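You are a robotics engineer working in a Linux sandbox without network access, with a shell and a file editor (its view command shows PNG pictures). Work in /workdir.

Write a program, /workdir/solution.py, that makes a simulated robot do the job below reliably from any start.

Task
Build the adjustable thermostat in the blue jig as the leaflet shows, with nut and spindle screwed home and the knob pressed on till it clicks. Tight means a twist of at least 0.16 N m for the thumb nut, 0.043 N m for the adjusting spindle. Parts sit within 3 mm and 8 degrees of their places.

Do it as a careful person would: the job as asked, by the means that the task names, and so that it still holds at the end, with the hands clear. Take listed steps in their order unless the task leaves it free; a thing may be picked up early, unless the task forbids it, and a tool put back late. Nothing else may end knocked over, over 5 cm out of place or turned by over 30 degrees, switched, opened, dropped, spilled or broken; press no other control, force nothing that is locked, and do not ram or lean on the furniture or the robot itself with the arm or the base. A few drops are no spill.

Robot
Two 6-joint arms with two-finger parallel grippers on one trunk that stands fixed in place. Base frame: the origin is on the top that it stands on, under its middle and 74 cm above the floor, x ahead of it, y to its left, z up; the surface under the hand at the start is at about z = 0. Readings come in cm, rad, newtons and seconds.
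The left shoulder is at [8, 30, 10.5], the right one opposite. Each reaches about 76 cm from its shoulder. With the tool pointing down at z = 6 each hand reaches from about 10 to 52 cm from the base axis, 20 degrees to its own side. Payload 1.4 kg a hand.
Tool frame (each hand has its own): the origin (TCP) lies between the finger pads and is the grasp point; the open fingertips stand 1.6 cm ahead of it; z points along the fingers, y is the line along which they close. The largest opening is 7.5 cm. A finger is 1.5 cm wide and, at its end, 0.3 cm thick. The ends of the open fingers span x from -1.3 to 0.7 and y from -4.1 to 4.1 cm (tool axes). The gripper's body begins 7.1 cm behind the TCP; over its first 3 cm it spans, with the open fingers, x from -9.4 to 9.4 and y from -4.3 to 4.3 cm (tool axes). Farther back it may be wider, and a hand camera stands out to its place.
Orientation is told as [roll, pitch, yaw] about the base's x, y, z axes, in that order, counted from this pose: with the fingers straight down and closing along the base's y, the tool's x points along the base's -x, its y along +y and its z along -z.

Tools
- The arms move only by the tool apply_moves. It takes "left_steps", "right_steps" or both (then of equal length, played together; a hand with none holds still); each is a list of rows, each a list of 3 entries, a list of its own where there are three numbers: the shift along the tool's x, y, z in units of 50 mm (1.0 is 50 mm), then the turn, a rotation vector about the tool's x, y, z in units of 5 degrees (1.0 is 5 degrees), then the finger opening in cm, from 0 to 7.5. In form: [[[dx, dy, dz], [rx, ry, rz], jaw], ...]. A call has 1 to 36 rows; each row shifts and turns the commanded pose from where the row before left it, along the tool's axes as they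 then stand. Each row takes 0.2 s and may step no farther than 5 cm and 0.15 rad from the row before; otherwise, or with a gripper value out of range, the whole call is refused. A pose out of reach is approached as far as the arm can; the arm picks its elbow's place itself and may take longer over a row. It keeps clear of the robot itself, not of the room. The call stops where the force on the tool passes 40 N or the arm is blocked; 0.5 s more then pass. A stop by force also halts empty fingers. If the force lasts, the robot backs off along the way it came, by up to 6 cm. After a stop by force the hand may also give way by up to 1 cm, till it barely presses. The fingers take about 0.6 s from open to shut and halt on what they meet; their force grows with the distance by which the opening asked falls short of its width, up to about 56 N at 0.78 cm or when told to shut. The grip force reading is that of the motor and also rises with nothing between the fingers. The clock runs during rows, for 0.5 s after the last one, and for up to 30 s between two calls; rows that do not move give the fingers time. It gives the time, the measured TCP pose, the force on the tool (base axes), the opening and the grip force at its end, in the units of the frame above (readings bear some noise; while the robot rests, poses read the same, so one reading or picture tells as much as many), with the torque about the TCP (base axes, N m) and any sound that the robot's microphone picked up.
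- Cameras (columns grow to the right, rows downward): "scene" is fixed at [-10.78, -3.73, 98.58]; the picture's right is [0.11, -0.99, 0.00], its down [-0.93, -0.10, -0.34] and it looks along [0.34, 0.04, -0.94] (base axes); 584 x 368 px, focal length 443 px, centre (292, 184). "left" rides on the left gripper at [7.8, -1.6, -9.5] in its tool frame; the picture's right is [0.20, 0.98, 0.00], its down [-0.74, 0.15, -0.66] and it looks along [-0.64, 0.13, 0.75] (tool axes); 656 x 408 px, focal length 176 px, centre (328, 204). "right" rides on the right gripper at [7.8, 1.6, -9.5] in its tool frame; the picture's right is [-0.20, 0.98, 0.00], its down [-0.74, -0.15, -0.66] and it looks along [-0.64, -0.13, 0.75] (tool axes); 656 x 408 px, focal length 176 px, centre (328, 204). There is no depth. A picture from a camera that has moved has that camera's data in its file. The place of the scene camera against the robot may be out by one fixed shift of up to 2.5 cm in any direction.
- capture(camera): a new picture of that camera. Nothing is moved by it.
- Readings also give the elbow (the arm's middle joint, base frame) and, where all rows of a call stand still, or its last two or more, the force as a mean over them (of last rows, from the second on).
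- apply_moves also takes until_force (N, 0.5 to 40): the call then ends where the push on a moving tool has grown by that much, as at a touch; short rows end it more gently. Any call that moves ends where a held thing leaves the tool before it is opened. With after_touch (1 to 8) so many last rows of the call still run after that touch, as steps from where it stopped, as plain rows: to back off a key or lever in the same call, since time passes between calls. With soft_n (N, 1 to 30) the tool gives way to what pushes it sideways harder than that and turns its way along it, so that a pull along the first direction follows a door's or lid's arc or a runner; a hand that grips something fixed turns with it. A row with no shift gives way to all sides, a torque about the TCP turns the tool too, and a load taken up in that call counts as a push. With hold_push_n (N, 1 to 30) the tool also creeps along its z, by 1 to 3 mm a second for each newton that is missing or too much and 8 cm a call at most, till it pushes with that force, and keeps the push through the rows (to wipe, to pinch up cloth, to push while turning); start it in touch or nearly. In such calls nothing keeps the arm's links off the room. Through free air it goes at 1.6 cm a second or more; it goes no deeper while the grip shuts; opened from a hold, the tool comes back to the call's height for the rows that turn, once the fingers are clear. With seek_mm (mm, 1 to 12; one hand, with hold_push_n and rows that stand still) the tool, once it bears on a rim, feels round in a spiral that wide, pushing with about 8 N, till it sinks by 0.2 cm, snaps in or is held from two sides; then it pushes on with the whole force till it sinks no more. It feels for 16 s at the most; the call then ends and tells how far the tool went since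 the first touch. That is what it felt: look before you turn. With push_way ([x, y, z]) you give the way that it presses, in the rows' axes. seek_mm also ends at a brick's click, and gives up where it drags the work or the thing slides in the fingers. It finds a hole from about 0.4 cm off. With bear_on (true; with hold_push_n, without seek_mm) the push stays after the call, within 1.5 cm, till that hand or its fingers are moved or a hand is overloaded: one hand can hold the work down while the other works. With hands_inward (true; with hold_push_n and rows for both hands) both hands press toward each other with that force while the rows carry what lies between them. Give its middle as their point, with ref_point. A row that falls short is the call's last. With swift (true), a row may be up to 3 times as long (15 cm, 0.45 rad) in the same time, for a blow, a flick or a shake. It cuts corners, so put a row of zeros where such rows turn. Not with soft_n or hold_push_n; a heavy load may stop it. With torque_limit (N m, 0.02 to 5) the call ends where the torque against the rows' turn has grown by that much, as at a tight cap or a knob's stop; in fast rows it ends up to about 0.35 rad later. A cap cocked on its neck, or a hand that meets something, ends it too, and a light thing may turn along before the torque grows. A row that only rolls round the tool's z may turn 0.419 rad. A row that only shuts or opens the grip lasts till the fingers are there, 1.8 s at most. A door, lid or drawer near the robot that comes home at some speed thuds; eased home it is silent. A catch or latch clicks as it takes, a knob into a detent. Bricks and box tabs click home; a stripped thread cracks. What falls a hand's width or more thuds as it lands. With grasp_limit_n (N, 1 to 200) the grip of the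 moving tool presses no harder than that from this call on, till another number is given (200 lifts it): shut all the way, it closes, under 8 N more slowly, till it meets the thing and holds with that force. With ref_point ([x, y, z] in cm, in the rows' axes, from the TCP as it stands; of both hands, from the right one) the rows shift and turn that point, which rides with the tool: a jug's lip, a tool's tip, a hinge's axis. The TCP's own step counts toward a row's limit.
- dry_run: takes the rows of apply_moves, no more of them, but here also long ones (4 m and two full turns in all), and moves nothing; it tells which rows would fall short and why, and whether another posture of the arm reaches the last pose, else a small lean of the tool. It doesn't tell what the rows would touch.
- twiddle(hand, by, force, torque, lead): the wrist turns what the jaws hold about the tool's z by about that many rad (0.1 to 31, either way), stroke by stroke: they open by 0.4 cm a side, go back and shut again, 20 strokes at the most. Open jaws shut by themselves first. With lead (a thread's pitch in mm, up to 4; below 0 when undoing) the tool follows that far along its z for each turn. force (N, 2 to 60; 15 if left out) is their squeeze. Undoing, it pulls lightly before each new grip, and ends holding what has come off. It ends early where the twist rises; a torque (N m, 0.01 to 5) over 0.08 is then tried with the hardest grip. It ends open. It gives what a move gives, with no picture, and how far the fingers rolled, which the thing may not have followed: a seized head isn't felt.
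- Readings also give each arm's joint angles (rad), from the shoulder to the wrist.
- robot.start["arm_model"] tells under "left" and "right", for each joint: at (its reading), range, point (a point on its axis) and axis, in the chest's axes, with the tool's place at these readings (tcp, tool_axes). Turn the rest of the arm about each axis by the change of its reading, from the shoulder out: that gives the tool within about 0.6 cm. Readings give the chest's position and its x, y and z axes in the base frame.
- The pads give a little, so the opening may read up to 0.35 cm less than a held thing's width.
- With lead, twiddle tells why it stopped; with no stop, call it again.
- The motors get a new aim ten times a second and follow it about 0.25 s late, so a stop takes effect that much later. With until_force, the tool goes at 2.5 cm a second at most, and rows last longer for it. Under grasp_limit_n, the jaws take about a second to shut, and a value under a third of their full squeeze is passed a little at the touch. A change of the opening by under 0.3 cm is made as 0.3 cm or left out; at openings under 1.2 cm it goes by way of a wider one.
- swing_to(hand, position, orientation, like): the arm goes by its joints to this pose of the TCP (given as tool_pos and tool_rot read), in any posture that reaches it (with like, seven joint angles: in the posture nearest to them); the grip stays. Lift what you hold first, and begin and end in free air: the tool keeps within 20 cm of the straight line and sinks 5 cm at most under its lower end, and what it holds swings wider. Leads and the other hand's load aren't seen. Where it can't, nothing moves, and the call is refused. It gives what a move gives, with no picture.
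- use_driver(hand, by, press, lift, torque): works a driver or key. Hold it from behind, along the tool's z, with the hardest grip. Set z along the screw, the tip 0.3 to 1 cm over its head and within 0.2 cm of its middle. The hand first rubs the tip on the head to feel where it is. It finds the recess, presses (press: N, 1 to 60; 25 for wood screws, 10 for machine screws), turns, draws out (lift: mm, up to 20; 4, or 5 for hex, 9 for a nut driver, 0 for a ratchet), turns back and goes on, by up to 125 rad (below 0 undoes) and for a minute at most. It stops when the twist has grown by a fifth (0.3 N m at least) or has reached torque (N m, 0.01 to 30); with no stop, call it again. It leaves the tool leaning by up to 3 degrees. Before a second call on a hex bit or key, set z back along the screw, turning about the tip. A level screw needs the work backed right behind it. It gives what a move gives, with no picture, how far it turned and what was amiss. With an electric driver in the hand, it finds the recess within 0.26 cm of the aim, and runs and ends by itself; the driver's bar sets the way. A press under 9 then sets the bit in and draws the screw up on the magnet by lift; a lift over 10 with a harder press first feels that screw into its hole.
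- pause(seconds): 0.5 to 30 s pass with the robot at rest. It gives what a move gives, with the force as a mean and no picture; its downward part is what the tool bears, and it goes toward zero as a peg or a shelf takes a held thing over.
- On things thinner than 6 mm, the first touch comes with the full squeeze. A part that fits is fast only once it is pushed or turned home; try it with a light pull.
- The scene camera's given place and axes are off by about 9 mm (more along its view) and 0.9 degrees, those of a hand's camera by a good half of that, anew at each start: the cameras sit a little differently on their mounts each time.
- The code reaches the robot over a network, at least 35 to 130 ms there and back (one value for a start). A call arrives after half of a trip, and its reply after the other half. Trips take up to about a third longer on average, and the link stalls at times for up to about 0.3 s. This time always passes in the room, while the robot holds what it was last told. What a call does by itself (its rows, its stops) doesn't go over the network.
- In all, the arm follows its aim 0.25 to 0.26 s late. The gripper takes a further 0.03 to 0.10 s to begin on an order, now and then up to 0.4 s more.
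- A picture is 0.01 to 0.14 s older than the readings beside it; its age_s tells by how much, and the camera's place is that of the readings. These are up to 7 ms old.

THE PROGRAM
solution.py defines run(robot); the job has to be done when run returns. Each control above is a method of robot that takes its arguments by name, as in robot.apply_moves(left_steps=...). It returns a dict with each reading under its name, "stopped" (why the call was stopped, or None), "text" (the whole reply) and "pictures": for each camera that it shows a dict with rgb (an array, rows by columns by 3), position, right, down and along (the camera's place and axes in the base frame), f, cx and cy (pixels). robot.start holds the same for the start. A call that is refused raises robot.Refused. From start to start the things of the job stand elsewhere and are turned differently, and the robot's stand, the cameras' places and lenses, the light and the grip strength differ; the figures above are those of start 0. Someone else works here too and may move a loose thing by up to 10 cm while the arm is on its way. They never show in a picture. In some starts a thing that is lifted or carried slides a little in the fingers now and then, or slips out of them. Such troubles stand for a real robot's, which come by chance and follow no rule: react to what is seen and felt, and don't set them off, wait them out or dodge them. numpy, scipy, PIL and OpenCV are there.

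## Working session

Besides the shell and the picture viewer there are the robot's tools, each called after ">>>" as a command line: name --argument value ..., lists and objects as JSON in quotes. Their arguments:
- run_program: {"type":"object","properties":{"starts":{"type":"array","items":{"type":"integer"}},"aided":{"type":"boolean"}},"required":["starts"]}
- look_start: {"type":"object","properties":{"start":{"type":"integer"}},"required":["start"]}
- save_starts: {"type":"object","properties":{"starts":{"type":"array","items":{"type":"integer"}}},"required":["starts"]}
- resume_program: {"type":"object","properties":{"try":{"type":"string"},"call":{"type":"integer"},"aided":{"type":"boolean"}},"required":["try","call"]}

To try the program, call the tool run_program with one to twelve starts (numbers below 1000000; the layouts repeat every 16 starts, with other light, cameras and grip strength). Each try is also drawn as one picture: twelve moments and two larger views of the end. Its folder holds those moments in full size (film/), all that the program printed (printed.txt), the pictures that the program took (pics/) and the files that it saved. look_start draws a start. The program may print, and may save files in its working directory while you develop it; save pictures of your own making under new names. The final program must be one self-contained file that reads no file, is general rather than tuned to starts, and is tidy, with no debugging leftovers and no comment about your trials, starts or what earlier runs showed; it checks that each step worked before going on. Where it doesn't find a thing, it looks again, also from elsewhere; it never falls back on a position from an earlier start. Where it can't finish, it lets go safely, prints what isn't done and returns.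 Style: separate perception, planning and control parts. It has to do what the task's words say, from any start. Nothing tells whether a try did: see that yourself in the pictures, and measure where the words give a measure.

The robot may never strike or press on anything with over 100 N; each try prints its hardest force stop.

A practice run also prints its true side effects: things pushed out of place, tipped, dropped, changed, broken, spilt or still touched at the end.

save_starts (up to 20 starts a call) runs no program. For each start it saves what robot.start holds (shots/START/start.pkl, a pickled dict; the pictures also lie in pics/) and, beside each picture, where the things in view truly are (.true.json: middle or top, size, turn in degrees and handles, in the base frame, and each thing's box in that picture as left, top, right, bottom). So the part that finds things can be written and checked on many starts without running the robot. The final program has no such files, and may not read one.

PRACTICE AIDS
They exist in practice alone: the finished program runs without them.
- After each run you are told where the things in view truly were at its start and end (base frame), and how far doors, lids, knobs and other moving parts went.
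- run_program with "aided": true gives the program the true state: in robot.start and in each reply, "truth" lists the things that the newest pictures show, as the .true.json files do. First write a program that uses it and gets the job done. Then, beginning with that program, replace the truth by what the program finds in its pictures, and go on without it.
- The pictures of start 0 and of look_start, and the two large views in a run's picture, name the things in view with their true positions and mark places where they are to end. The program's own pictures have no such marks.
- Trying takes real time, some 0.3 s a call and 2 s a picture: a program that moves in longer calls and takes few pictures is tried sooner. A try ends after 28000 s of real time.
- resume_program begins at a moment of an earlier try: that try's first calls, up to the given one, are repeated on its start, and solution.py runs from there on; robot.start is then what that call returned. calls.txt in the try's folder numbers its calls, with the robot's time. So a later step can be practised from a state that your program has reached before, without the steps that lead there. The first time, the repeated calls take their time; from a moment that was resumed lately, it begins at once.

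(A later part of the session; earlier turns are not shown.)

```bash
cd /workdir && cat src/c_fit.py
```

```text
from b_models import *
# =============================================================================
# Perception: what is known, and how well
# =============================================================================

def spread(shift, angle):
    """Covariance of a pose that is off by about so much along and about its axes."""
    return np.diag(np.r_[np.broadcast_to(shift, 3), np.broadcast_to(angle, 3)] ** 2)


class Frame:
    """A pose relative to a parent frame, and the solid that rides on it."""

    def __init__(self, local, parent=None, shape=None, name=""):
        self.local, self.parent, self.shape, self.name = np.array(local, float), parent, shape, name
        self.slots = None

    @property
    def world(self):
        return self.local if self.parent is None else self.parent.world @ self.local

    @property
    def place(self):
        return self.world[:3, 3]

    @property
    def middle(self):
        return carry(self.world, self.shape.middle)

    def chain(self):
        return [self] + (self.parent.chain() if self.parent else [])

    def put(self, world, parent=None):
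        self.parent, self.local = parent, world if parent is None else inverse(parent.world) @ world

    def nudge(self, twist):
        self.local = self.local @ pose(twist[:3], twist[3:])


class Numbers:
    """Unknown numbers that are estimated along with the frames."""

    def __init__(self, values):
        self.local, self.parent, self.slots = np.array(values, float), None, None

    def nudge(self, step):
        self.local = self.local + step


class Belief:
    """The joint Gaussian error of all frames and numbers (a Kalman filter)."""

    def __init__(self):
        self.members, self.covariance = [], np.zeros((0, 0))

    def reset(self, member, covariance, axes=None):
        """Forgets how the member was known; from now on it is as uncertain as given."""
        if member.slots is None:
            member.slots = len(self.covariance) + np.arange(len(covariance))
            self.covariance = np.pad(self.covariance, (0, len(covariance)))
            self.members.append(member)
        self.covariance[member.slots] = self.covariance[:, member.slots] = 0
        self.widen(member, covariance, axes)
        return member

    def widen(self, member, covariance, axes=None):
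        """Adds uncertainty, given in the member's own axes or in others."""
        if axes is not None:
            into = np.kron(np.eye(2), member.world[:3, :3].T @ axes)
            covariance = into @ covariance @ into.T
        self.covariance[np.ix_(member.slots, member.slots)] += covariance

    def mix(self, member, own_share, other, other_share):
        """The member's error becomes a linear blend of itself and another member's."""
        for matrix in (self.covariance, self.covariance.T):
            matrix[member.slots] = own_share * matrix[member.slots] + other_share @ matrix[other.slots]

    def of(self, member):
        return self.covariance[np.ix_(member.slots, member.slots)]

    def snapshot(self):
        return self.covariance.copy(), [(member.local, member.parent) for member in self.members]

    def restore(self, snapshot):
        self.covariance = np.pad(snapshot[0], (0, len(self.covariance) - len(snapshot[0])))
        for member, (local, parent) in zip(self.members, snapshot[1]):
            member.local, member.parent = local, parent


# =============================================================================
# Perception: pictures
# =============================================================================

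HUES = ((0.17, 0.29, 0.54), (0.20, 0.48, 0.32), (0.51, 0.39, 0.10), (0.60, 0.27, 0.13), (0.66, 0.18, 0.16),
        (0.34, 0.335, 0.325))
TINTS = ("blue", "green", "brass", "copper", "red", "light", "dark", "black", "pale")
TINT_OF = {**{name: number for number, name in enumerate(TINTS)}, "white": 5, "steel": 5, "zinc": 5}
LIGHT, DARK, BLACK, PALE = 5, 6, 7, 8


def tint_maps(rgb, even_out=False):
    """How much each pixel looks like each of the tints (0 to 255), with the table as the measure of grey.

    `even_out` discounts wide patches of glare and shade, for all tints but the pale one."""
    rgb = np.float32(rgb)
    few = rgb[::4, ::4].reshape(-1, 3)
    plain = few[(np.ptp(few, axis=1) < 0.3 * few.max(1)) & (few.max(1) > 40) & (few.max(1) < 175)]
    table = np.median(plain, axis=0) if len(plain) > 50 else np.full(3, 85.0)
    balanced = cv2.GaussianBlur(rgb, (0, 0), 0.6) * np.float32(table.mean() / table)
    total = balanced.sum(2, keepdims=True)
    hue = (balanced + 3) / (total + 9)
    hues = np.float32(HUES)
    likeness = (2 * hue @ hues.T - (hues ** 2).sum(1)) / 0.006
    likeness = np.exp(likeness - likeness.max(2, keepdims=True))
    likeness /= likeness.sum(2, keepdims=True)
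    brightness, grey = total / np.float32(table.sum()), likeness[..., 5:]
    pale = np.clip((brightness - 1.4) / 0.5, 0, 1)
    if even_out:
        levels = np.where((grey > 0.5) & (brightness > 0.45), np.minimum(brightness, 2.2), 1.0)[2::4, 2::4]
        levels = cv2.medianBlur(np.uint8(100 * levels), 19)
        brightness = brightness / cv2.resize(np.float32(levels) / 100, rgb.shape[1::-1])[..., None]
    light, black = np.clip((brightness - 1.25) / 0.5, 0, 1), np.clip((0.7 - brightness) / 0.25, 0, 1)
    maps = np.concatenate([likeness[..., :5], grey * light, grey * (1 - light - black), grey * black, pale], -1)
    return np.uint8(np.rint(255 * maps))


def camera_pose(picture):
    """Where the robot takes the picture's camera to be."""
    axes = np.transpose([picture["right"], picture["down"], picture["along"]])
    return pose(picture["position"], Rotation.from_matrix(axes).as_matrix())


class View:
    """A picture and the frame of its camera (x right, y down, z along the view)."""
    solids = ()      # the robot as it stood then, if it has moved on

    def __init__(self, picture, camera):
        self.camera, self.focal = camera, picture["f"]
        self.centre = np.array([picture["cx"], picture["cy"]]) - 0.5
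        self.rgb = picture["rgb"]
        self.size = np.array(self.rgb.shape[1::-1])

    def tints(self):
        return tint_maps(self.rgb)

    def freeze(self, robot_solids):
        """Makes the view stay valid after the robot has moved on."""
        self.camera = Frame(self.camera.world)
        self.solids = [Frame(inverse(self.camera.world) @ solid.world, self.camera, solid.shape) for solid in robot_solids]
        return self

    def project(self, points):
        local = carry(inverse(self.camera.world), points)
        return self.centre + self.focal * local[..., :2] / np.maximum(local[..., 2:], 1e-3), local[..., 2]

    def rays(self, pixels):
        flat = (np.asarray(pixels, float) - self.centre) / self.focal
        return unit(np.concatenate([flat, np.ones_like(flat[..., :1])], -1)) @ self.camera.world[:3, :3].T

    def onto_level(self, pixels, z):
        rays, eye = self.rays(pixels), self.camera.place
        return eye + rays * ((z - eye[2]) / np.minimum(rays[..., 2], -1e-3))[..., None]

    def holds(self, pixels, border=3):
        return ((pixels > border) & (pixels < self.size - 1 - border)).all(-1)

    def colours(self, pixels):
        """Interpolated colours along rows of pixels."""
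        if not pixels.size:
            return np.zeros(pixels.shape[:2] + (3,), np.float32)
        return cv2.remap(np.float32(self.rgb), np.float32(pixels), None, cv2.INTER_LINEAR, borderMode=cv2.BORDER_REPLICATE)


def first_hits(bodies, eye, rays):
    """Distance to the first body along each unit ray, the body's number and the piece's."""
    nearest, body_hit, piece_hit = np.full(len(rays), np.inf), np.full(len(rays), -1), np.full(len(rays), -1)
    for number, body in enumerate(bodies):
        towards = body.middle - eye
        beyond = towards @ towards - (body.shape.radius + 0.1) ** 2
        near = np.flatnonzero(rays @ towards > (np.sqrt(beyond) if beyond > 0 else -np.inf))
        if len(near):
            back = inverse(body.world)
            distance, piece = body.shape.cast(carry(back, eye), rays[near] @ back[:3, :3].T)
            closer = distance < nearest[near]
            hit = near[closer]
            nearest[hit], body_hit[hit], piece_hit[hit] = distance[closer], number, piece[closer]
    return nearest, body_hit, piece_hit


def paints_along(bodies, eye, rays):
    _, body, piece = first_hits(bodies, eye, rays)
    paints = [bodies[b].shape.pieces[p].paint if b >= 0 else "table" for b, p in zip(body, piece)]
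    return np.array(paints, dtype="U8")


# =============================================================================
# Perception: fitting solid models to pictures
# =============================================================================

EDGE_TRUST = 0.15     # neighbouring edge samples share their errors, so each counts for less
FINE_REACH = 1.3      # pixels within which the last step of a fit looks for an edge
TINT_REACH = 3.5      # farther off than this, edges are told apart by their tints


class Contour:
    """The visible edge samples of some bodies in one view."""

    def __init__(self, view, bodies, others=(), spacing=1.5):
        self.view, self.bodies = view, bodies
        eye = view.camera.place
        parts = [body.shape.contour(carry(inverse(body.world), eye)) for body in bodies]
        self.rows, self.outline = (np.concatenate([part[k] for part in parts]) for k in (0, 1))
        self.body = np.repeat(np.arange(len(bodies)), [len(part[0]) for part in parts])
        self.update()
        share = np.minimum(self.stretch * np.array([body.shape.step for body in bodies])[self.body] / spacing, 1)
        self._keep(view.holds(self.pixels) & (self.depth > 1.5) & (np.diff(np.floor(np.cumsum(share)), prepend=0) > 0))
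        everything = [*bodies, *(body for body in others if body not in bodies), *view.solids]
        beside = view.rays(self.pixels + 0.3 * self.normals * self.outline[:, None])
        self._keep(first_hits(everything, eye, beside)[0] > np.linalg.norm(self.points - eye, axis=1) - 0.1)
        self._rate(everything)

    def _keep(self, chosen):
        self.rows, self.body, self.outline = self.rows[chosen], self.body[chosen], self.outline[chosen]
        self.update()

    def update(self):
        """Projects the samples with the present poses."""
        poses = np.array([body.world for body in self.bodies])[self.body]
        turned = np.einsum("nij,nkj->nki", poses[:, :3, :3], self.rows.reshape(-1, 3, 3))
        self.points = turned[:, 0] + poses[:, :3, 3]
        self.pixels, self.depth = self.view.project(self.points)
        along = (self.view.project(self.points + 0.01 * turned[:, 1])[0] - self.pixels) * 100
        self.stretch = np.linalg.norm(along, axis=1)
        self.normals = unit(along[:, ::-1] * [1, -1])
        outward = self.view.project(self.points + 0.01 * turned[:, 2])[0] - self.pixels
        self.normals *= np.where((outward * self.normals).sum(1) < 0, -1, 1)[:, None]

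    def _rate(self, everything):
        """Notes for each sample how near the next edge lies and which paints it parts."""
        view, eye = self.view, self.view.camera.place
        self.crowd = np.full(len(self.pixels), 9.0)
        if len(self.pixels):
            pairs = cKDTree(self.pixels).query_pairs(3.0, output_type="ndarray")
            for i, j in (pairs.T, pairs.T[::-1]):
                offset = self.pixels[j] - self.pixels[i]
                across = np.abs((offset * self.normals[i]).sum(1))
                near = (across > 0.5) & ((offset ** 2).sum(1) - across ** 2 < 1.2)
                np.minimum.at(self.crowd, i[near], across[near])
        inner, outer = (paints_along(everything, eye, view.rays(self.pixels + side * self.normals))
                        for side in (-0.7, 0.7))
        self.clear = inner != outer
        self.inner, self.outer = (np.array([TINT_OF.get(paint, DARK) for paint in side], int) for side in (inner, outer))
        own_hand = np.array([body.shape in FINGERS for body in self.bodies])[self.body]
        self.on_finger = own_hand & self.clear
        self.usable = np.where(own_hand, self.clear, inner != "hand")

    def pixel_rates(self, frames):
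        """Pixels that each sample moves along its normal for each unit of each frame's twist."""
        view = self.view
        flat = (self.pixels - view.centre) / view.focal
        pull = np.c_[self.normals, -(self.normals * flat).sum(1)] * (view.focal / self.depth)[:, None]
        pull = pull @ view.camera.world[:3, :3].T
        rates, chains = np.zeros((len(pull), 6 * len(frames))), [body.chain() for body in self.bodies]
        for k, frame in enumerate(frames):
            sign = (np.array([frame in chain for chain in chains], float) - (frame in view.camera.chain()))[self.body]
            moved, t = np.flatnonzero(sign), frame.world
            both = np.c_[pull[moved] @ t[:3, :3], np.cross(self.points[moved] - t[:3, 3], pull[moved]) @ t[:3, :3]]
            rates[moved, 6 * k:6 * k + 6] = sign[moved, None] * both
        return rates

    def _line(self, chosen, steps):
        return self.pixels[chosen, None] + steps[None, :, None] * self.normals[chosen, None]

    def _sharp_edges(self, chosen, reach):
        """Offset along the normal to the likeliest change of colour, and its contrast."""
        steps = np.arange(-np.ceil(reach.max() * 2) - 3, np.ceil(reach.max() * 2) + 4) / 2
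        line, sideways = self._line(chosen, steps), self.normals[chosen, None, ::-1] * [1, -1]
        profile = sum(self.view.colours(line + k * sideways) for k in (-0.7, 0, 0.7)) / 3
        slope = np.linalg.norm(profile[:, 4:] + profile[:, 3:-1] - profile[:, 1:-3] - profile[:, :-4], axis=2) / 2
        steps = steps[2:-2]
        peaks = (slope[:, 1:-1] >= slope[:, :-2]) & (slope[:, 1:-1] > slope[:, 2:])
        merit = peaks * np.sqrt(slope[:, 1:-1]) * np.exp(-0.5 * (steps[1:-1] / (0.7 * reach[:, None])) ** 2)
        best, each = merit.argmax(1) + 1, np.arange(len(slope))
        before, top, after = slope[each, best - 1], slope[each, best], slope[each, best + 1]
        between = np.clip(0.5 * (before - after) / np.minimum(before - 2 * top + after, -1e-6), -1, 1)
        return steps[best] + 0.5 * between, top * (merit.max(1) > 0)

    def _tint_edges(self, chosen, reach):
        """Offset along the normal to the likeliest change from the inner tint to the outer one."""
        steps = np.arange(-int(reach.max()) - 3, int(reach.max()) + 4)
        x, y = np.clip(np.rint(self._line(chosen, steps)).astype(int), 0, self.view.size - 1).transpose(2, 0, 1)
        tints, finger = self.view.tints, self.on_finger[chosen, None]

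        def share_of(tint):
            tint = tint[chosen, None]
            shaded = (tint == DARK) & (self.inner[chosen, None] != BLACK)
            return tints[y, x, tint] / 255 + shaded * tints[y, x, BLACK] / 255
        inner = share_of(self.inner)
        outer = np.where(finger, 1 - inner, share_of(self.outer))
        falls, rises = (p[:, :-5] + p[:, 1:-4] - p[:, 4:-1] - p[:, 5:] for p in (inner, -outer))
        change, steps = np.minimum(falls, rises + 0.5) / 2, steps[:-5] + 2.5
        best = (change * np.exp(-0.5 * (steps / (0.8 * reach[:, None])) ** 2)).argmax(1)
        top = np.maximum(change[np.arange(len(best)), best], 0)
        share = (np.abs(steps - steps[best, None]) < 3.5) * np.maximum(change - 0.5 * top[:, None], 0) + 1e-9
        return (share * steps).sum(1) / share.sum(1), 40 * top * (top > 0.3)

    def measure(self, reach):
        """Looks for each sample's edge within so many pixels."""
        self.reach = reach = np.broadcast_to(reach, len(self.pixels))
        self.offsets, self.contrast = np.zeros((2, len(self.pixels)))
        far = (reach > TINT_REACH) & ((self.inner != self.outer) | self.on_finger)
        for chosen, finder in ((reach <= TINT_REACH, self._sharp_edges), (far, self._tint_edges)):
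            chosen = np.flatnonzero(chosen & self.usable)
            if len(chosen):
                self.offsets[chosen], self.contrast[chosen] = finder(chosen, reach[chosen])

    def weights(self, misses):
        variance = np.where(self.clear, 0.25, 0.6) ** 2 + 18 / np.maximum(self.contrast, 0.1) ** 2
        variance += np.where(self.crowd < 2.6, np.where(self.clear, 0.35, 1.5), 0) ** 2 + (0.2 * (self.reach - 1.2)) ** 2
        return EDGE_TRUST * (self.contrast > 0) / variance / (1 + (misses / (0.45 * self.reach)) ** 2) ** 2

    def tally(self, bodies):
        """How many of the bodies' clear samples lie on an edge, and how many there are."""
        own = np.array([body in bodies for body in self.bodies])[self.body] & self.clear & self.usable
        return np.array([(own & (np.abs(self.offsets) < 0.8) & (self.contrast > 9)).sum(), own.sum()])


class Fit:
    """Moves the uncertain frames till the models' edges lie on those in the pictures.

    `sightings` are pairs (view, bodies); `others` only hide things.  With `only`, all
    other frames count as exact and the belief is left as it was."""

    def __init__(self, belief, sightings, others=(), only=None, widest=40.0):
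        chains = [frame for view, bodies in sightings for body in (view.camera, *bodies) for frame in body.chain()]
        self.frames = frames = only or [frame for frame in dict.fromkeys(chains) if frame.slots is not None]
        slots = np.concatenate([frame.slots for frame in frames])
        prior, starts = belief.covariance[np.ix_(slots, slots)], [frame.local for frame in frames]
        moved, cap, drift, fine_rounds = np.zeros(len(slots)), None, np.inf, 0
        while fine_rounds < 2:
            if drift > 1.0:
                self.contours, drift = [Contour(view, bodies, others) for view, bodies in sightings], 0.0
            rates = [contour.pixel_rates(frames) for contour in self.contours]
            reaches = [FINE_REACH + 2.5 * np.sqrt(np.maximum(((r @ prior) * r).sum(1), 0)) for r in rates]
            cap = min(widest, max(r.max(initial=0) for r in reaches)) if cap is None else 0.68 * cap
            cap = max(cap, FINE_REACH)
            fine_rounds += cap == FINE_REACH
            for contour, reach in zip(self.contours, reaches):
                contour.measure(np.minimum(reach, cap))
            step = np.zeros(len(slots))
            for _ in range(3):
                normal, right = np.zeros_like(prior), np.zeros(len(slots))
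                for contour, r in zip(self.contours, rates):
                    weighted = r.T * contour.weights(contour.offsets - r @ step)
                    normal, right = normal + weighted @ r, right + weighted @ contour.offsets
                gain = np.linalg.inv(np.eye(len(slots)) + normal @ prior)
                pull = gain @ (right + normal @ moved)
                step = prior @ pull - moved
            moved += step
            for k, (frame, start) in enumerate(zip(frames, starts)):
                frame.local = start
                frame.nudge(moved[6 * k:6 * k + 6])
            for contour in self.contours:
                contour.update()
            drift += max(np.abs(r @ step).max(initial=0) for r in rates)
        for contour in self.contours:
            contour.measure(1.5)
        self.moved = dict(zip(frames, moved.reshape(-1, 6)))
        if not only:
            links = belief.covariance[:, slots]
            for member in belief.members:
                if member not in frames:
                    member.nudge(links[member.slots] @ pull)
            shrunk = belief.covariance - links @ gain @ normal @ links.T
            belief.covariance = (shrunk + shrunk.T) / 2

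    def seen(self, *bodies):
        """How many clear edge samples of the bodies the pictures should show."""
        return sum(contour.tally(bodies)[1] for contour in self.contours)

    def match(self, *bodies):
        """The share of those that they do show."""
        return sum(contour.tally(bodies)[0] for contour in self.contours) / max(self.seen(*bodies), 1)
```

```bash
cd /workdir && cat src/f_arm.py src/g_scene.py
```

```text
from e_kinematics import *
# =============================================================================
# Control: moving the soft arms
# =============================================================================

# Friction holds each joint till its command lies some way off.  A command that goes past that
# dead zone for one row and comes back makes a fine step; a longer move is led by the drag.
DEAD_ZONE = np.array([11.0, 29.5, 21.4, 15.2, 18.0, 17.7]) * 1e-3
PULSE_GAIN = np.array([0.76, 0.89, 0.79, 0.59, 0.61, 0.6])
DRAG = np.array([8.5, 19.0, 13.0, 11.5, 13.0, 12.5]) * 1e-3
SAG = np.array([0.0, 2.5, 2.3, 0.0, 0.0, 0.0]) * 1e-3
SCATTER = np.array([2.5, 3.2, 2.8, 1.8, 1.8, 1.5]) * 1e-3
PLAY = np.array([3.3, 0.5, 0.5, 1.5, 2.4, 0.5]) * 1e-3
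STIFFNESS = np.array([80.0, 80.0, 80.0, 10.0, 10.0, 10.0])      # N m for each rad
JOINT_SETS = np.array(list(itertools.product((0, 1), repeat=6)))[1:]

# What parts the true arm from the readings: joint offsets, flex per N m, the base's shift and tilt.
USUAL_FAULTS = np.r_[np.zeros(9), 0.01, 0.01, 0.01, np.zeros(6)]
FAULT_SPREAD = np.r_[np.full(6, 0.028), 0, 0.002, 0.003, 0.006, 0.006, 0.006, np.full(3, 0.3), 0.018, 0.018, 0.005]
HAND_BALLS = np.array([(0, 0, 0, 2.6), (-1.2, 0, -2.5, 2.7), (-3, 0, -5, 3.4), (-4.4, 2, -8, 4.0), (-4.4, -2, -8, 4.0),
                       (-4.4, 0, -12.5, 4.3), (-4.4, 0, -16.6, 4.3), (8.4, 0, -10.4, 2.8), (3, 0, -13, 1.8)])
BALL_RADII = np.r_[HAND_BALLS[:, 3], 5.2, np.full(6, 4.0), np.full(5, 4.8), 7.0, 7.0]
OWN_BASE = slice(-7, None)
MAX_GAP = 7.5


class Setback(Exception):
    """A step did not work as planned."""


class Balk(Setback):
    """The robot would not go the way that it was told."""


@functools.cache
def hand_points(gap):
    """Points on the edges of a hand with its fingers so far apart (tool frame)."""
    fingers = [np.vstack([shape.edges[::4, :3], shape.pieces[0].corners]) + [0, side * gap / 2, 0]
               for shape, side in zip(FINGERS, (1, -1))]
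    return np.vstack(fingers + [SHAPES[name].edges[:, :3] for name in ("palm", "stalk")])


def carry_all(poses, points):
    return points @ np.swapaxes(poses[..., :3, :3], -1, -2) + poses[..., None, :3, 3]


class Arm:
    """One arm: where its hand truly is, and how to bring it elsewhere."""

    def __init__(self, rig, side):
        start, self.belief = rig.robot.start, rig.belief
        self.rig, self.side = rig, side
        self.kinematics = Kinematics(start["arm_model"][side], start["chest position"])
        self.command = self._reading(start)
        self.q, self.jaw, self.load = self.kinematics.solve(self.command)[0], MAX_GAP, None
        self.dead_zone = np.array([DEAD_ZONE, DEAD_ZONE])
        self.faults = self.belief.reset(Numbers(USUAL_FAULTS), np.diag(FAULT_SPREAD ** 2))
        self.hand = self.belief.reset(Frame(self.hand_pose(self.q)), spread(0.1, 0.005))
        self.belief.mix(self.hand, 1.0, self.faults, self._fault_rates(self.q))
        mount = inverse(self.command) @ camera_pose(start["pictures"][side])
        self.camera = self.belief.reset(Frame(mount, self.hand), spread(0.4, 0.007))
        self.fingers = [Frame(np.eye(4), self.hand, shape, "finger") for shape in FINGERS]
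        self.body = [Frame(np.eye(4), self.hand, SHAPES[name]) for name in ("palm", "stalk")]
        self.links = [Frame(np.eye(4), None, SHAPES["link"]) for _ in range(2)]
        self.foot = Frame(pose(self.kinematics.points[0] * [1, 1, 0]), None, SHAPES["foot"])
        self.absorb(start)

    # ---- the true arm ----

    def _reading(self, reply):
        turned = Rotation.from_euler("xyz", reply[self.side + "_tool_rot"]).as_matrix()
        return pose(reply[self.side + "_tool_pos"], turned @ TOOL_DOWN)

    def _weight_torques(self, q):
        """What the weight of the links beyond each joint puts on it, in N m."""
        points, axes = self.kinematics.joints(q)
        hand = carry_all(self.kinematics.tool_pose(q), np.array([[-3.5, 0, -10.0]]))
        centres = np.concatenate([(points[..., 1:3, :] + points[..., 2:4, :]) / 2, points[..., 4:5, :], hand], -2)
        weights = np.array([0.12, 0.1, 0.05, 0.09]) * (np.arange(6)[:, None] < [2, 3, 4, 6])
        levers = weights @ centres - weights.sum(1)[:, None] * points
        return (np.cross(UP, levers) * axes).sum(-1)

    def _bend(self, q):
        return self.faults.local[:6] + self.faults.local[6:12] * self._weight_torques(q)

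    def _base(self):
        foot = self.kinematics.points[0]
        return pose(foot + self.faults.local[12:15], self.faults.local[15:]) @ pose(-foot)

    def _fault_rates(self, q):
        """The hand's twist for each unit of each fault."""
        tool = self.kinematics.tool_pose(q + self._bend(q))
        joints = self.kinematics.jacobian(q + self._bend(q), tool[:3, 3])
        joints = np.kron(np.eye(2), tool[:3, :3].T) @ joints
        return np.c_[joints, joints * self._weight_torques(q), twist_rates(pose(-self.kinematics.points[0]) @ tool)]

    def hand_pose(self, q):
        """Where the hand truly is at these joint readings."""
        return self._base() @ self.kinematics.tool_pose(q + self._bend(q))

    def posture(self, hand_poses):
        """Joint readings that put the hand there, and their margin to the joints' limits."""
        true, margin = self.kinematics.solve(inverse(self._base()) @ hand_poses)
        q, limits = true - self._bend(true), self.kinematics.range
        return q, np.minimum(margin, np.minimum(q - limits[:, 0], limits[:, 1] - q).min(-1))

    def balls(self, q):
        """Centres of balls of BALL_RADII that cover the whole arm."""
        points = self.kinematics.joints(q)[0]
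        shares = np.linspace(0, 1, 6)[:, None]
        links = [points[..., j:j + 1, :] * (1 - shares) + points[..., j - 1:j, :] * shares for j in (3, 2)]
        return np.concatenate([carry_all(self.hand_pose(q), HAND_BALLS[:, :3]), points[..., 4:5, :], links[0],
                               links[1][..., 1:, :], points[..., :1, :] - np.outer([0, 4], UP)], -2)

    @property
    def solids(self):
        return [*self.fingers, *self.body, *self.links, self.foot]

    def solids_at(self, hand):
        """The hand's solids and its load, were the hand at this pose."""
        riders = [*self.fingers, *self.body] + [self.load] * bool(self.load)
        return [Frame(hand @ rider.local, None, rider.shape) for rider in riders]

    def absorb(self, reply):
        """Follows a reading; the hand's own error fades as the posture changes."""
        q = self.kinematics.solve(self._reading(reply))[0]
        step = np.abs(q - self.q)
        keep = np.exp(-np.linalg.norm(step) / 0.25)
        residue, before = twist_between(self.hand_pose(self.q), self.hand.local), self._fault_rates(self.q)
        self.q, self.hand.local, rates = q, self.hand_pose(q), self._fault_rates(q)
        self.hand.nudge(keep * residue)
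        self.belief.mix(self.hand, keep, self.faults, rates - keep * before)
        play = rates[:, :6] * np.minimum(0.7 * step, 1.3 * PLAY)
        self.belief.widen(self.hand, (1 - keep ** 2) * spread(0.1, 0.005) + play @ play.T + spread(0.004, 0.0004))
        self.gap = max(reply[self.side + "_finger_gap"], 0.0)
        for finger, side in zip(self.fingers, (1, -1)):
            finger.local = pose((0, side * self.gap / 2, 0))
        points = self.kinematics.joints(q)[0]
        for link, start, end in zip(self.links, points[1:3], points[2:4]):
            link.local = pose(start, unit(np.cross(UP, end - start)) * np.arccos(unit(end - start)[2]))

    def view(self):
        return View(self.rig.robot.capture(camera=self.side)["pictures"][self.side], self.camera)

    # ---- moves ----

    def _rows(self, postures):
        poses = [self.command, *self.kinematics.tool_pose(np.array(postures))]
        twists = [twist_between(a, b) for a, b in zip(poses, poses[1:])]
        return [[(t[:3] / 5).tolist(), (np.degrees(t[3:]) / 5).tolist(), float(self.jaw)] for t in twists]

    def _send(self, postures, **options):
        """Commands these joint angles, one row each."""
        for first in range(0, len(postures), 36):
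            batch = postures[first:first + 36]
            reply = self.rig.ask("apply_moves", **{self.side + "_steps": self._rows(batch)}, **options)
            self.command = self.kinematics.tool_pose(batch[-1])
            if reply["stopped"]:
                self.relax()
                raise Setback(f"the {self.side} arm was stopped: {reply['stopped']}")
            if "short" in reply["text"]:
                self.relax()
                raise Balk(f"the {self.side} arm fell short")
        return reply

    def relax(self):
        """Sets the command to where the arm is, so that it presses on nothing."""
        here = self.kinematics.tool_pose(self.q - SAG)
        self.rig.ask("swing_to", hand=self.side, position=here[:3, 3].tolist(),
                     orientation=Rotation.from_matrix(here[:3, :3] @ TOOL_DOWN).as_euler("xyz").tolist())
        self.command, self.dead_zone = here, np.array([DEAD_ZONE, DEAD_ZONE])

    def objection(self, postures):
        """What the robot itself has against going through these postures, if anything."""
        text = self.rig.robot.dry_run(**{self.side + "_steps": self._rows(postures)})["text"]
        return text if "short" in text else ""

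    def glide(self, postures, pace=3.0):
        """Goes through the postures along straight lines in joint space, at most `pace` cm a row."""
        commands = []
        for start, end in zip([self.q, *postures], postures):
            line = self.kinematics.tool_pose(np.linspace(start, end, 9))
            length = np.linalg.norm(np.diff(line[:, :3, 3], axis=0), axis=1).max() * 8
            swing = np.linalg.norm(turn_of(np.swapaxes(line[:-1, :3, :3], 1, 2) @ line[1:, :3, :3]), axis=1).max() * 8
            count = int(1.25 * max(length / pace, swing / 0.1)) + 1
            shares = np.arange(1, count + 1) / count
            shares = shares - np.sin(2 * np.pi * shares) / (8 * np.pi)
            lead = DRAG * np.clip((end - start) / 0.002, -1, 1) - SAG
            commands += [start + share * (end - start) + lead for share in (*shares, 1.0)]
        self._send([*commands, commands[-1], postures[-1] - SAG])
        if len(commands) > 12:
            self.relax()

    def led(self, postures):
        """Commands that take the arm through closely spaced postures, one row each."""
        return postures + DRAG * np.clip(np.gradient(postures, axis=0) / 0.002, -1, 1) - SAG

    def yielding(self, postures, point, force):
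        """How far the joints give way in each posture under a downward push on the point."""
        return np.array([self.kinematics.jacobian(q, point)[2] * -force / 100 / STIFFNESS for q in postures])

    def trace(self, commands):
        """Follows the commands without a halt; gives the twist about the vertical at their end."""
        return self._send([*commands], swift=True)[self.side + "_wrist_torque"][2]

    def push(self, point, force, posture):
        """Bears down on a point with this force, which the joints yield about this posture."""
        now, goal = self.kinematics.solve(self.command)[0], posture + self.yielding([posture], point, force)[0] - SAG
        return self._send([*np.linspace(now, goal, 5)[1:], goal, goal])["text"]

    def _pulse(self, step):
        start, ways = self.q, ((step > 0).astype(int), np.arange(6))
        self._send([start + np.sign(step) * self.dead_zone[ways] + step / PULSE_GAIN - SAG, start + step - SAG])
        lacking = np.clip(np.sign(step) * (start + step - self.q), -0.004, 0.004) / PULSE_GAIN
        self.dead_zone[ways] = np.clip(self.dead_zone[ways] + 0.3 * lacking, 0.6 * DEAD_ZONE, 1.45 * DEAD_ZONE)

    def _best_step(self, frame, axes, miss, tolerance):
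        """The joint step, by as few joints as will do, that is likeliest to end within the tolerance."""
        rates = np.kron(np.eye(2), axes.T) @ self.kinematics.jacobian(self.q, frame.place) / tolerance[:, None]
        used, lacking = rates * JOINT_SETS[:, None, :], miss / tolerance
        normal = np.swapaxes(used, 1, 2) @ used + np.diag(1e-4 * (rates ** 2).sum(0) + 1e-6)
        steps = np.linalg.solve(normal, (lacking @ used)[..., None])[..., 0]
        left = np.abs(steps @ rates.T - lacking)
        scatter = np.sqrt(JOINT_SETS * (SCATTER ** 2 + (0.08 * steps) ** 2) @ rates.T ** 2 + 0.02)
        chance = np.log(ndtr((1 - left) / scatter) - ndtr((-1 - left) / scatter) + 1e-30).sum(1)
        return steps[(chance - 0.25 * (left ** 2).sum(1)).argmax()]

    def settle(self, frame, goal, tolerance, tries=8):
        """Brings a frame that rides on the hand to the goal, within a tolerance in the goal's axes."""
        for _ in range(tries):
            miss = miss_of(frame, goal)
            if (np.abs(miss) < tolerance).all():
                return True
            step = self._best_step(frame, goal[:3, :3], miss, tolerance)
            if np.abs(step).max() < 0.025:
                self._pulse(step)
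            else:
                self.glide([self.q + step], pace=0.6)
        return bool((np.abs(miss_of(frame, goal)) < tolerance).all())

    def open(self, gap):
        self.jaw = min(gap, MAX_GAP)
        self._send([self.q - SAG])

    def shut(self, force):
        self.jaw = 0.0
        self._send([self.q - SAG] * 3, grasp_limit_n=force)


def miss_of(frame, goal):
    """The shift and turn, in the goal's axes, that the frame lacks."""
    return -twist_between(goal, frame.world)


class Rig:
    """The robot with both its arms, which follow every reading."""

    def __init__(self, robot, belief):
        self.robot, self.belief = robot, belief
        self.arms = [Arm(self, side) for side in ("left", "right")]

    def ask(self, control, **arguments):
        try:
            reply = getattr(self.robot, control)(**arguments)
        except self.robot.Refused as refusal:
            raise Balk(f"the robot refused a move: {refusal}") from None
        for arm in self.arms:
            arm.absorb(reply)
        return reply

    def other(self, arm):
        return self.arms[1 - self.arms.index(arm)]
from f_arm import *
from d_find import *
# =============================================================================
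# Perception: the scene
# =============================================================================

class Scene:
    """Everything that is known to be on the table, kept up to date from pictures."""

    def __init__(self, robot):
        self.belief = Belief()
        self.rig = Rig(robot, self.belief)
        self.fixtures, self.parts, self.leaflets = {}, [], []
        self.to_strangers = np.zeros(CELLS.shape[:2])      # till it has been seen, anything may stand anywhere
        self.trunk = Frame(np.eye(4), None, SHAPES["trunk"])

    @property
    def things(self):
        return [*self.fixtures.values(), *self.parts]

    @property
    def robot_solids(self):
        return [self.trunk] + [solid for arm in self.rig.arms for solid in arm.solids]

    def add_part(self, name, where):
        part = Frame(where, None, SHAPES[name], name)
        self.parts.append(part)
        self.rest(part, where, 0.2, 0.07)
        if name not in (*ROUND, "tube", "bracket"):
            self.belief.widen(part, spread((0, 0, 0.03), (0.02, 0.02, 0)))
        return part

    def rest(self, part, where, shift, angle, parent=None):
        """Notes that the part lies level there, give or take so much sideways and about the vertical."""
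        part.put(where, parent)
        spun = part.name in ROUND and tilt_of(where) < 0.5
        self.belief.reset(part, spread((shift, shift, 0.015), (0.004, 0.004, 1e-4 if spun else angle)), np.eye(3))

    # ---- following things ----

    def _fit(self, views):
        sightings = []
        for view in views:
            back = inverse(view.camera.world)
            near = [thing for thing in self.things for middle in [carry(back, thing.middle)]
                    if middle[2] > -thing.shape.radius and np.linalg.norm(middle) < 20 + 4 * thing.shape.radius]
            sightings.append((view, near or list(self.fixtures.values())))
        return Fit(self.belief, sightings, self.things + self.leaflets + self.robot_solids)

    def _refit(self, views, before, fit, suspects, doubt, witnesses):
        """Tries the fit anew with more doubt about the suspects, and keeps it if the witnesses show better."""
        first = self.belief.snapshot()
        self.belief.restore(before)
        for frame in suspects:
            self.belief.widen(frame, doubt, frame.parent.world[:3, :3] if frame.parent else None)
        second = self._fit(views)
        if second.match(*witnesses) > fit.match(*witnesses) + 0.08:
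            return second
        self.belief.restore(first)
        return fit

    def fit(self, views):
        """Brings the belief in line with these views of the present moment."""
        before, fixtures = self.belief.snapshot(), list(self.fixtures.values())
        fit = self._fit(views)
        astray = [contour.view.camera.parent for contour in fit.contours
                  for found, count in [contour.tally(fixtures)] if count > 50 and found < 0.65 * count]
        if astray:
            fit = self._refit(views, before, fit, astray, spread(0.4, 0.02), fixtures)
        for part in filter(None, (arm.load for arm in self.rig.arms)):
            if fit.seen(part) > 8 and self.shown(fit, part) < 0.65:
                fit = self._refit(views, before, fit, [part], spread((0.3, 0.02, 0.3), (0.03, 0.15, 0.03)), [part])
        return fit

    def look(self, *arms):
        return self.fit([arm.view() for arm in arms])

    @staticmethod
    def shown(fit, part):
        return fit.match(part) / CLARITY.get(part.name, 1.0)

    def fit_fingers(self, arm):
        """Finds how the camera sits on its hand from the fingers' outline."""
        return Fit(self.belief, [(arm.view(), arm.fingers)], arm.body).match(*arm.fingers)

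    # ---- finding things ----

    def keep_view(self, arm):
        """A frozen view whose camera stays in the belief, so that it can be fitted later."""
        view = arm.view().freeze(self.robot_solids)
        self.belief.reset(view.camera, spread(0.0, 0.0))
        self.belief.mix(view.camera, 0.0, arm.hand, twist_rates(arm.camera.local))
        self.belief.mix(view.camera, 1.0, arm.camera, np.eye(6))
        return view

    def still(self, arm):
        view = arm.view()
        self.fit([view])
        return Still(view.freeze(self.robot_solids), [*self.fixtures.values(), *self.leaflets])

    def find_scenery(self, views):
        """Finds the fixtures and the leaflets in kept views; the arms' faults come out with them."""
        fixtures = {name: Frame(np.eye(4), None, SHAPES[name], name) for name in LEVELS}
        for fixture in fixtures.values():
            self.belief.reset(fixture, spread((2, 2, 1e-3), (1e-4, 1e-4, 0.05)))
        before = self.belief.snapshot()
        for _ in range(4):
            found = find_fixtures([Still(view) for view in views])
            if len(found) < len(fixtures):
                break
            self.belief.covariance = before[0].copy()
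            for name, where in found.items():
                fixtures[name].put(where)
            fit = Fit(self.belief, [(view, list(fixtures.values())) for view in views])
            if min(fit.match(fixture) for fixture in fixtures.values()) > 0.78:
                self.fixtures, self.leaflets = fixtures, find_leaflets([Still(view) for view in views])
                return True
        self.belief.restore(before)
        return False

    def identify(self, stills, name, attitudes, area):
        """Adds the part where the stills show it best; gives it, or None, and places that need a closer look."""
        for still in stills:
            still.blot_out(self.parts)
        places = resting_places(area, list(self.fixtures.values()), SHAPES[name].radius < 2)
        guesses = guess_part(stills, name, attitudes, places, self.things + self.leaflets)
        if not guesses or guesses[0].score < LIKELY:
            return None, [guess.where for guess in guesses[:2] if guess.score > 0.6 * LIKELY]
        best = guesses[0]
        rivals = [guess.where for guess in guesses[1:3] if guess.score > best.score - 0.12
                  and (name != "spacer" or np.linalg.norm(twist_between(guess.where, best.where)[:3]) < 2)]
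        return self.add_part(name, best.where), [best.where, *rivals] if rivals or best.score < SURE else []

    def note_strangers(self, stills):
        for still in stills:
            still.blot_out(self.parts)
        self.to_strangers = distances_to(find_strangers(stills, self.things + self.leaflets))
```

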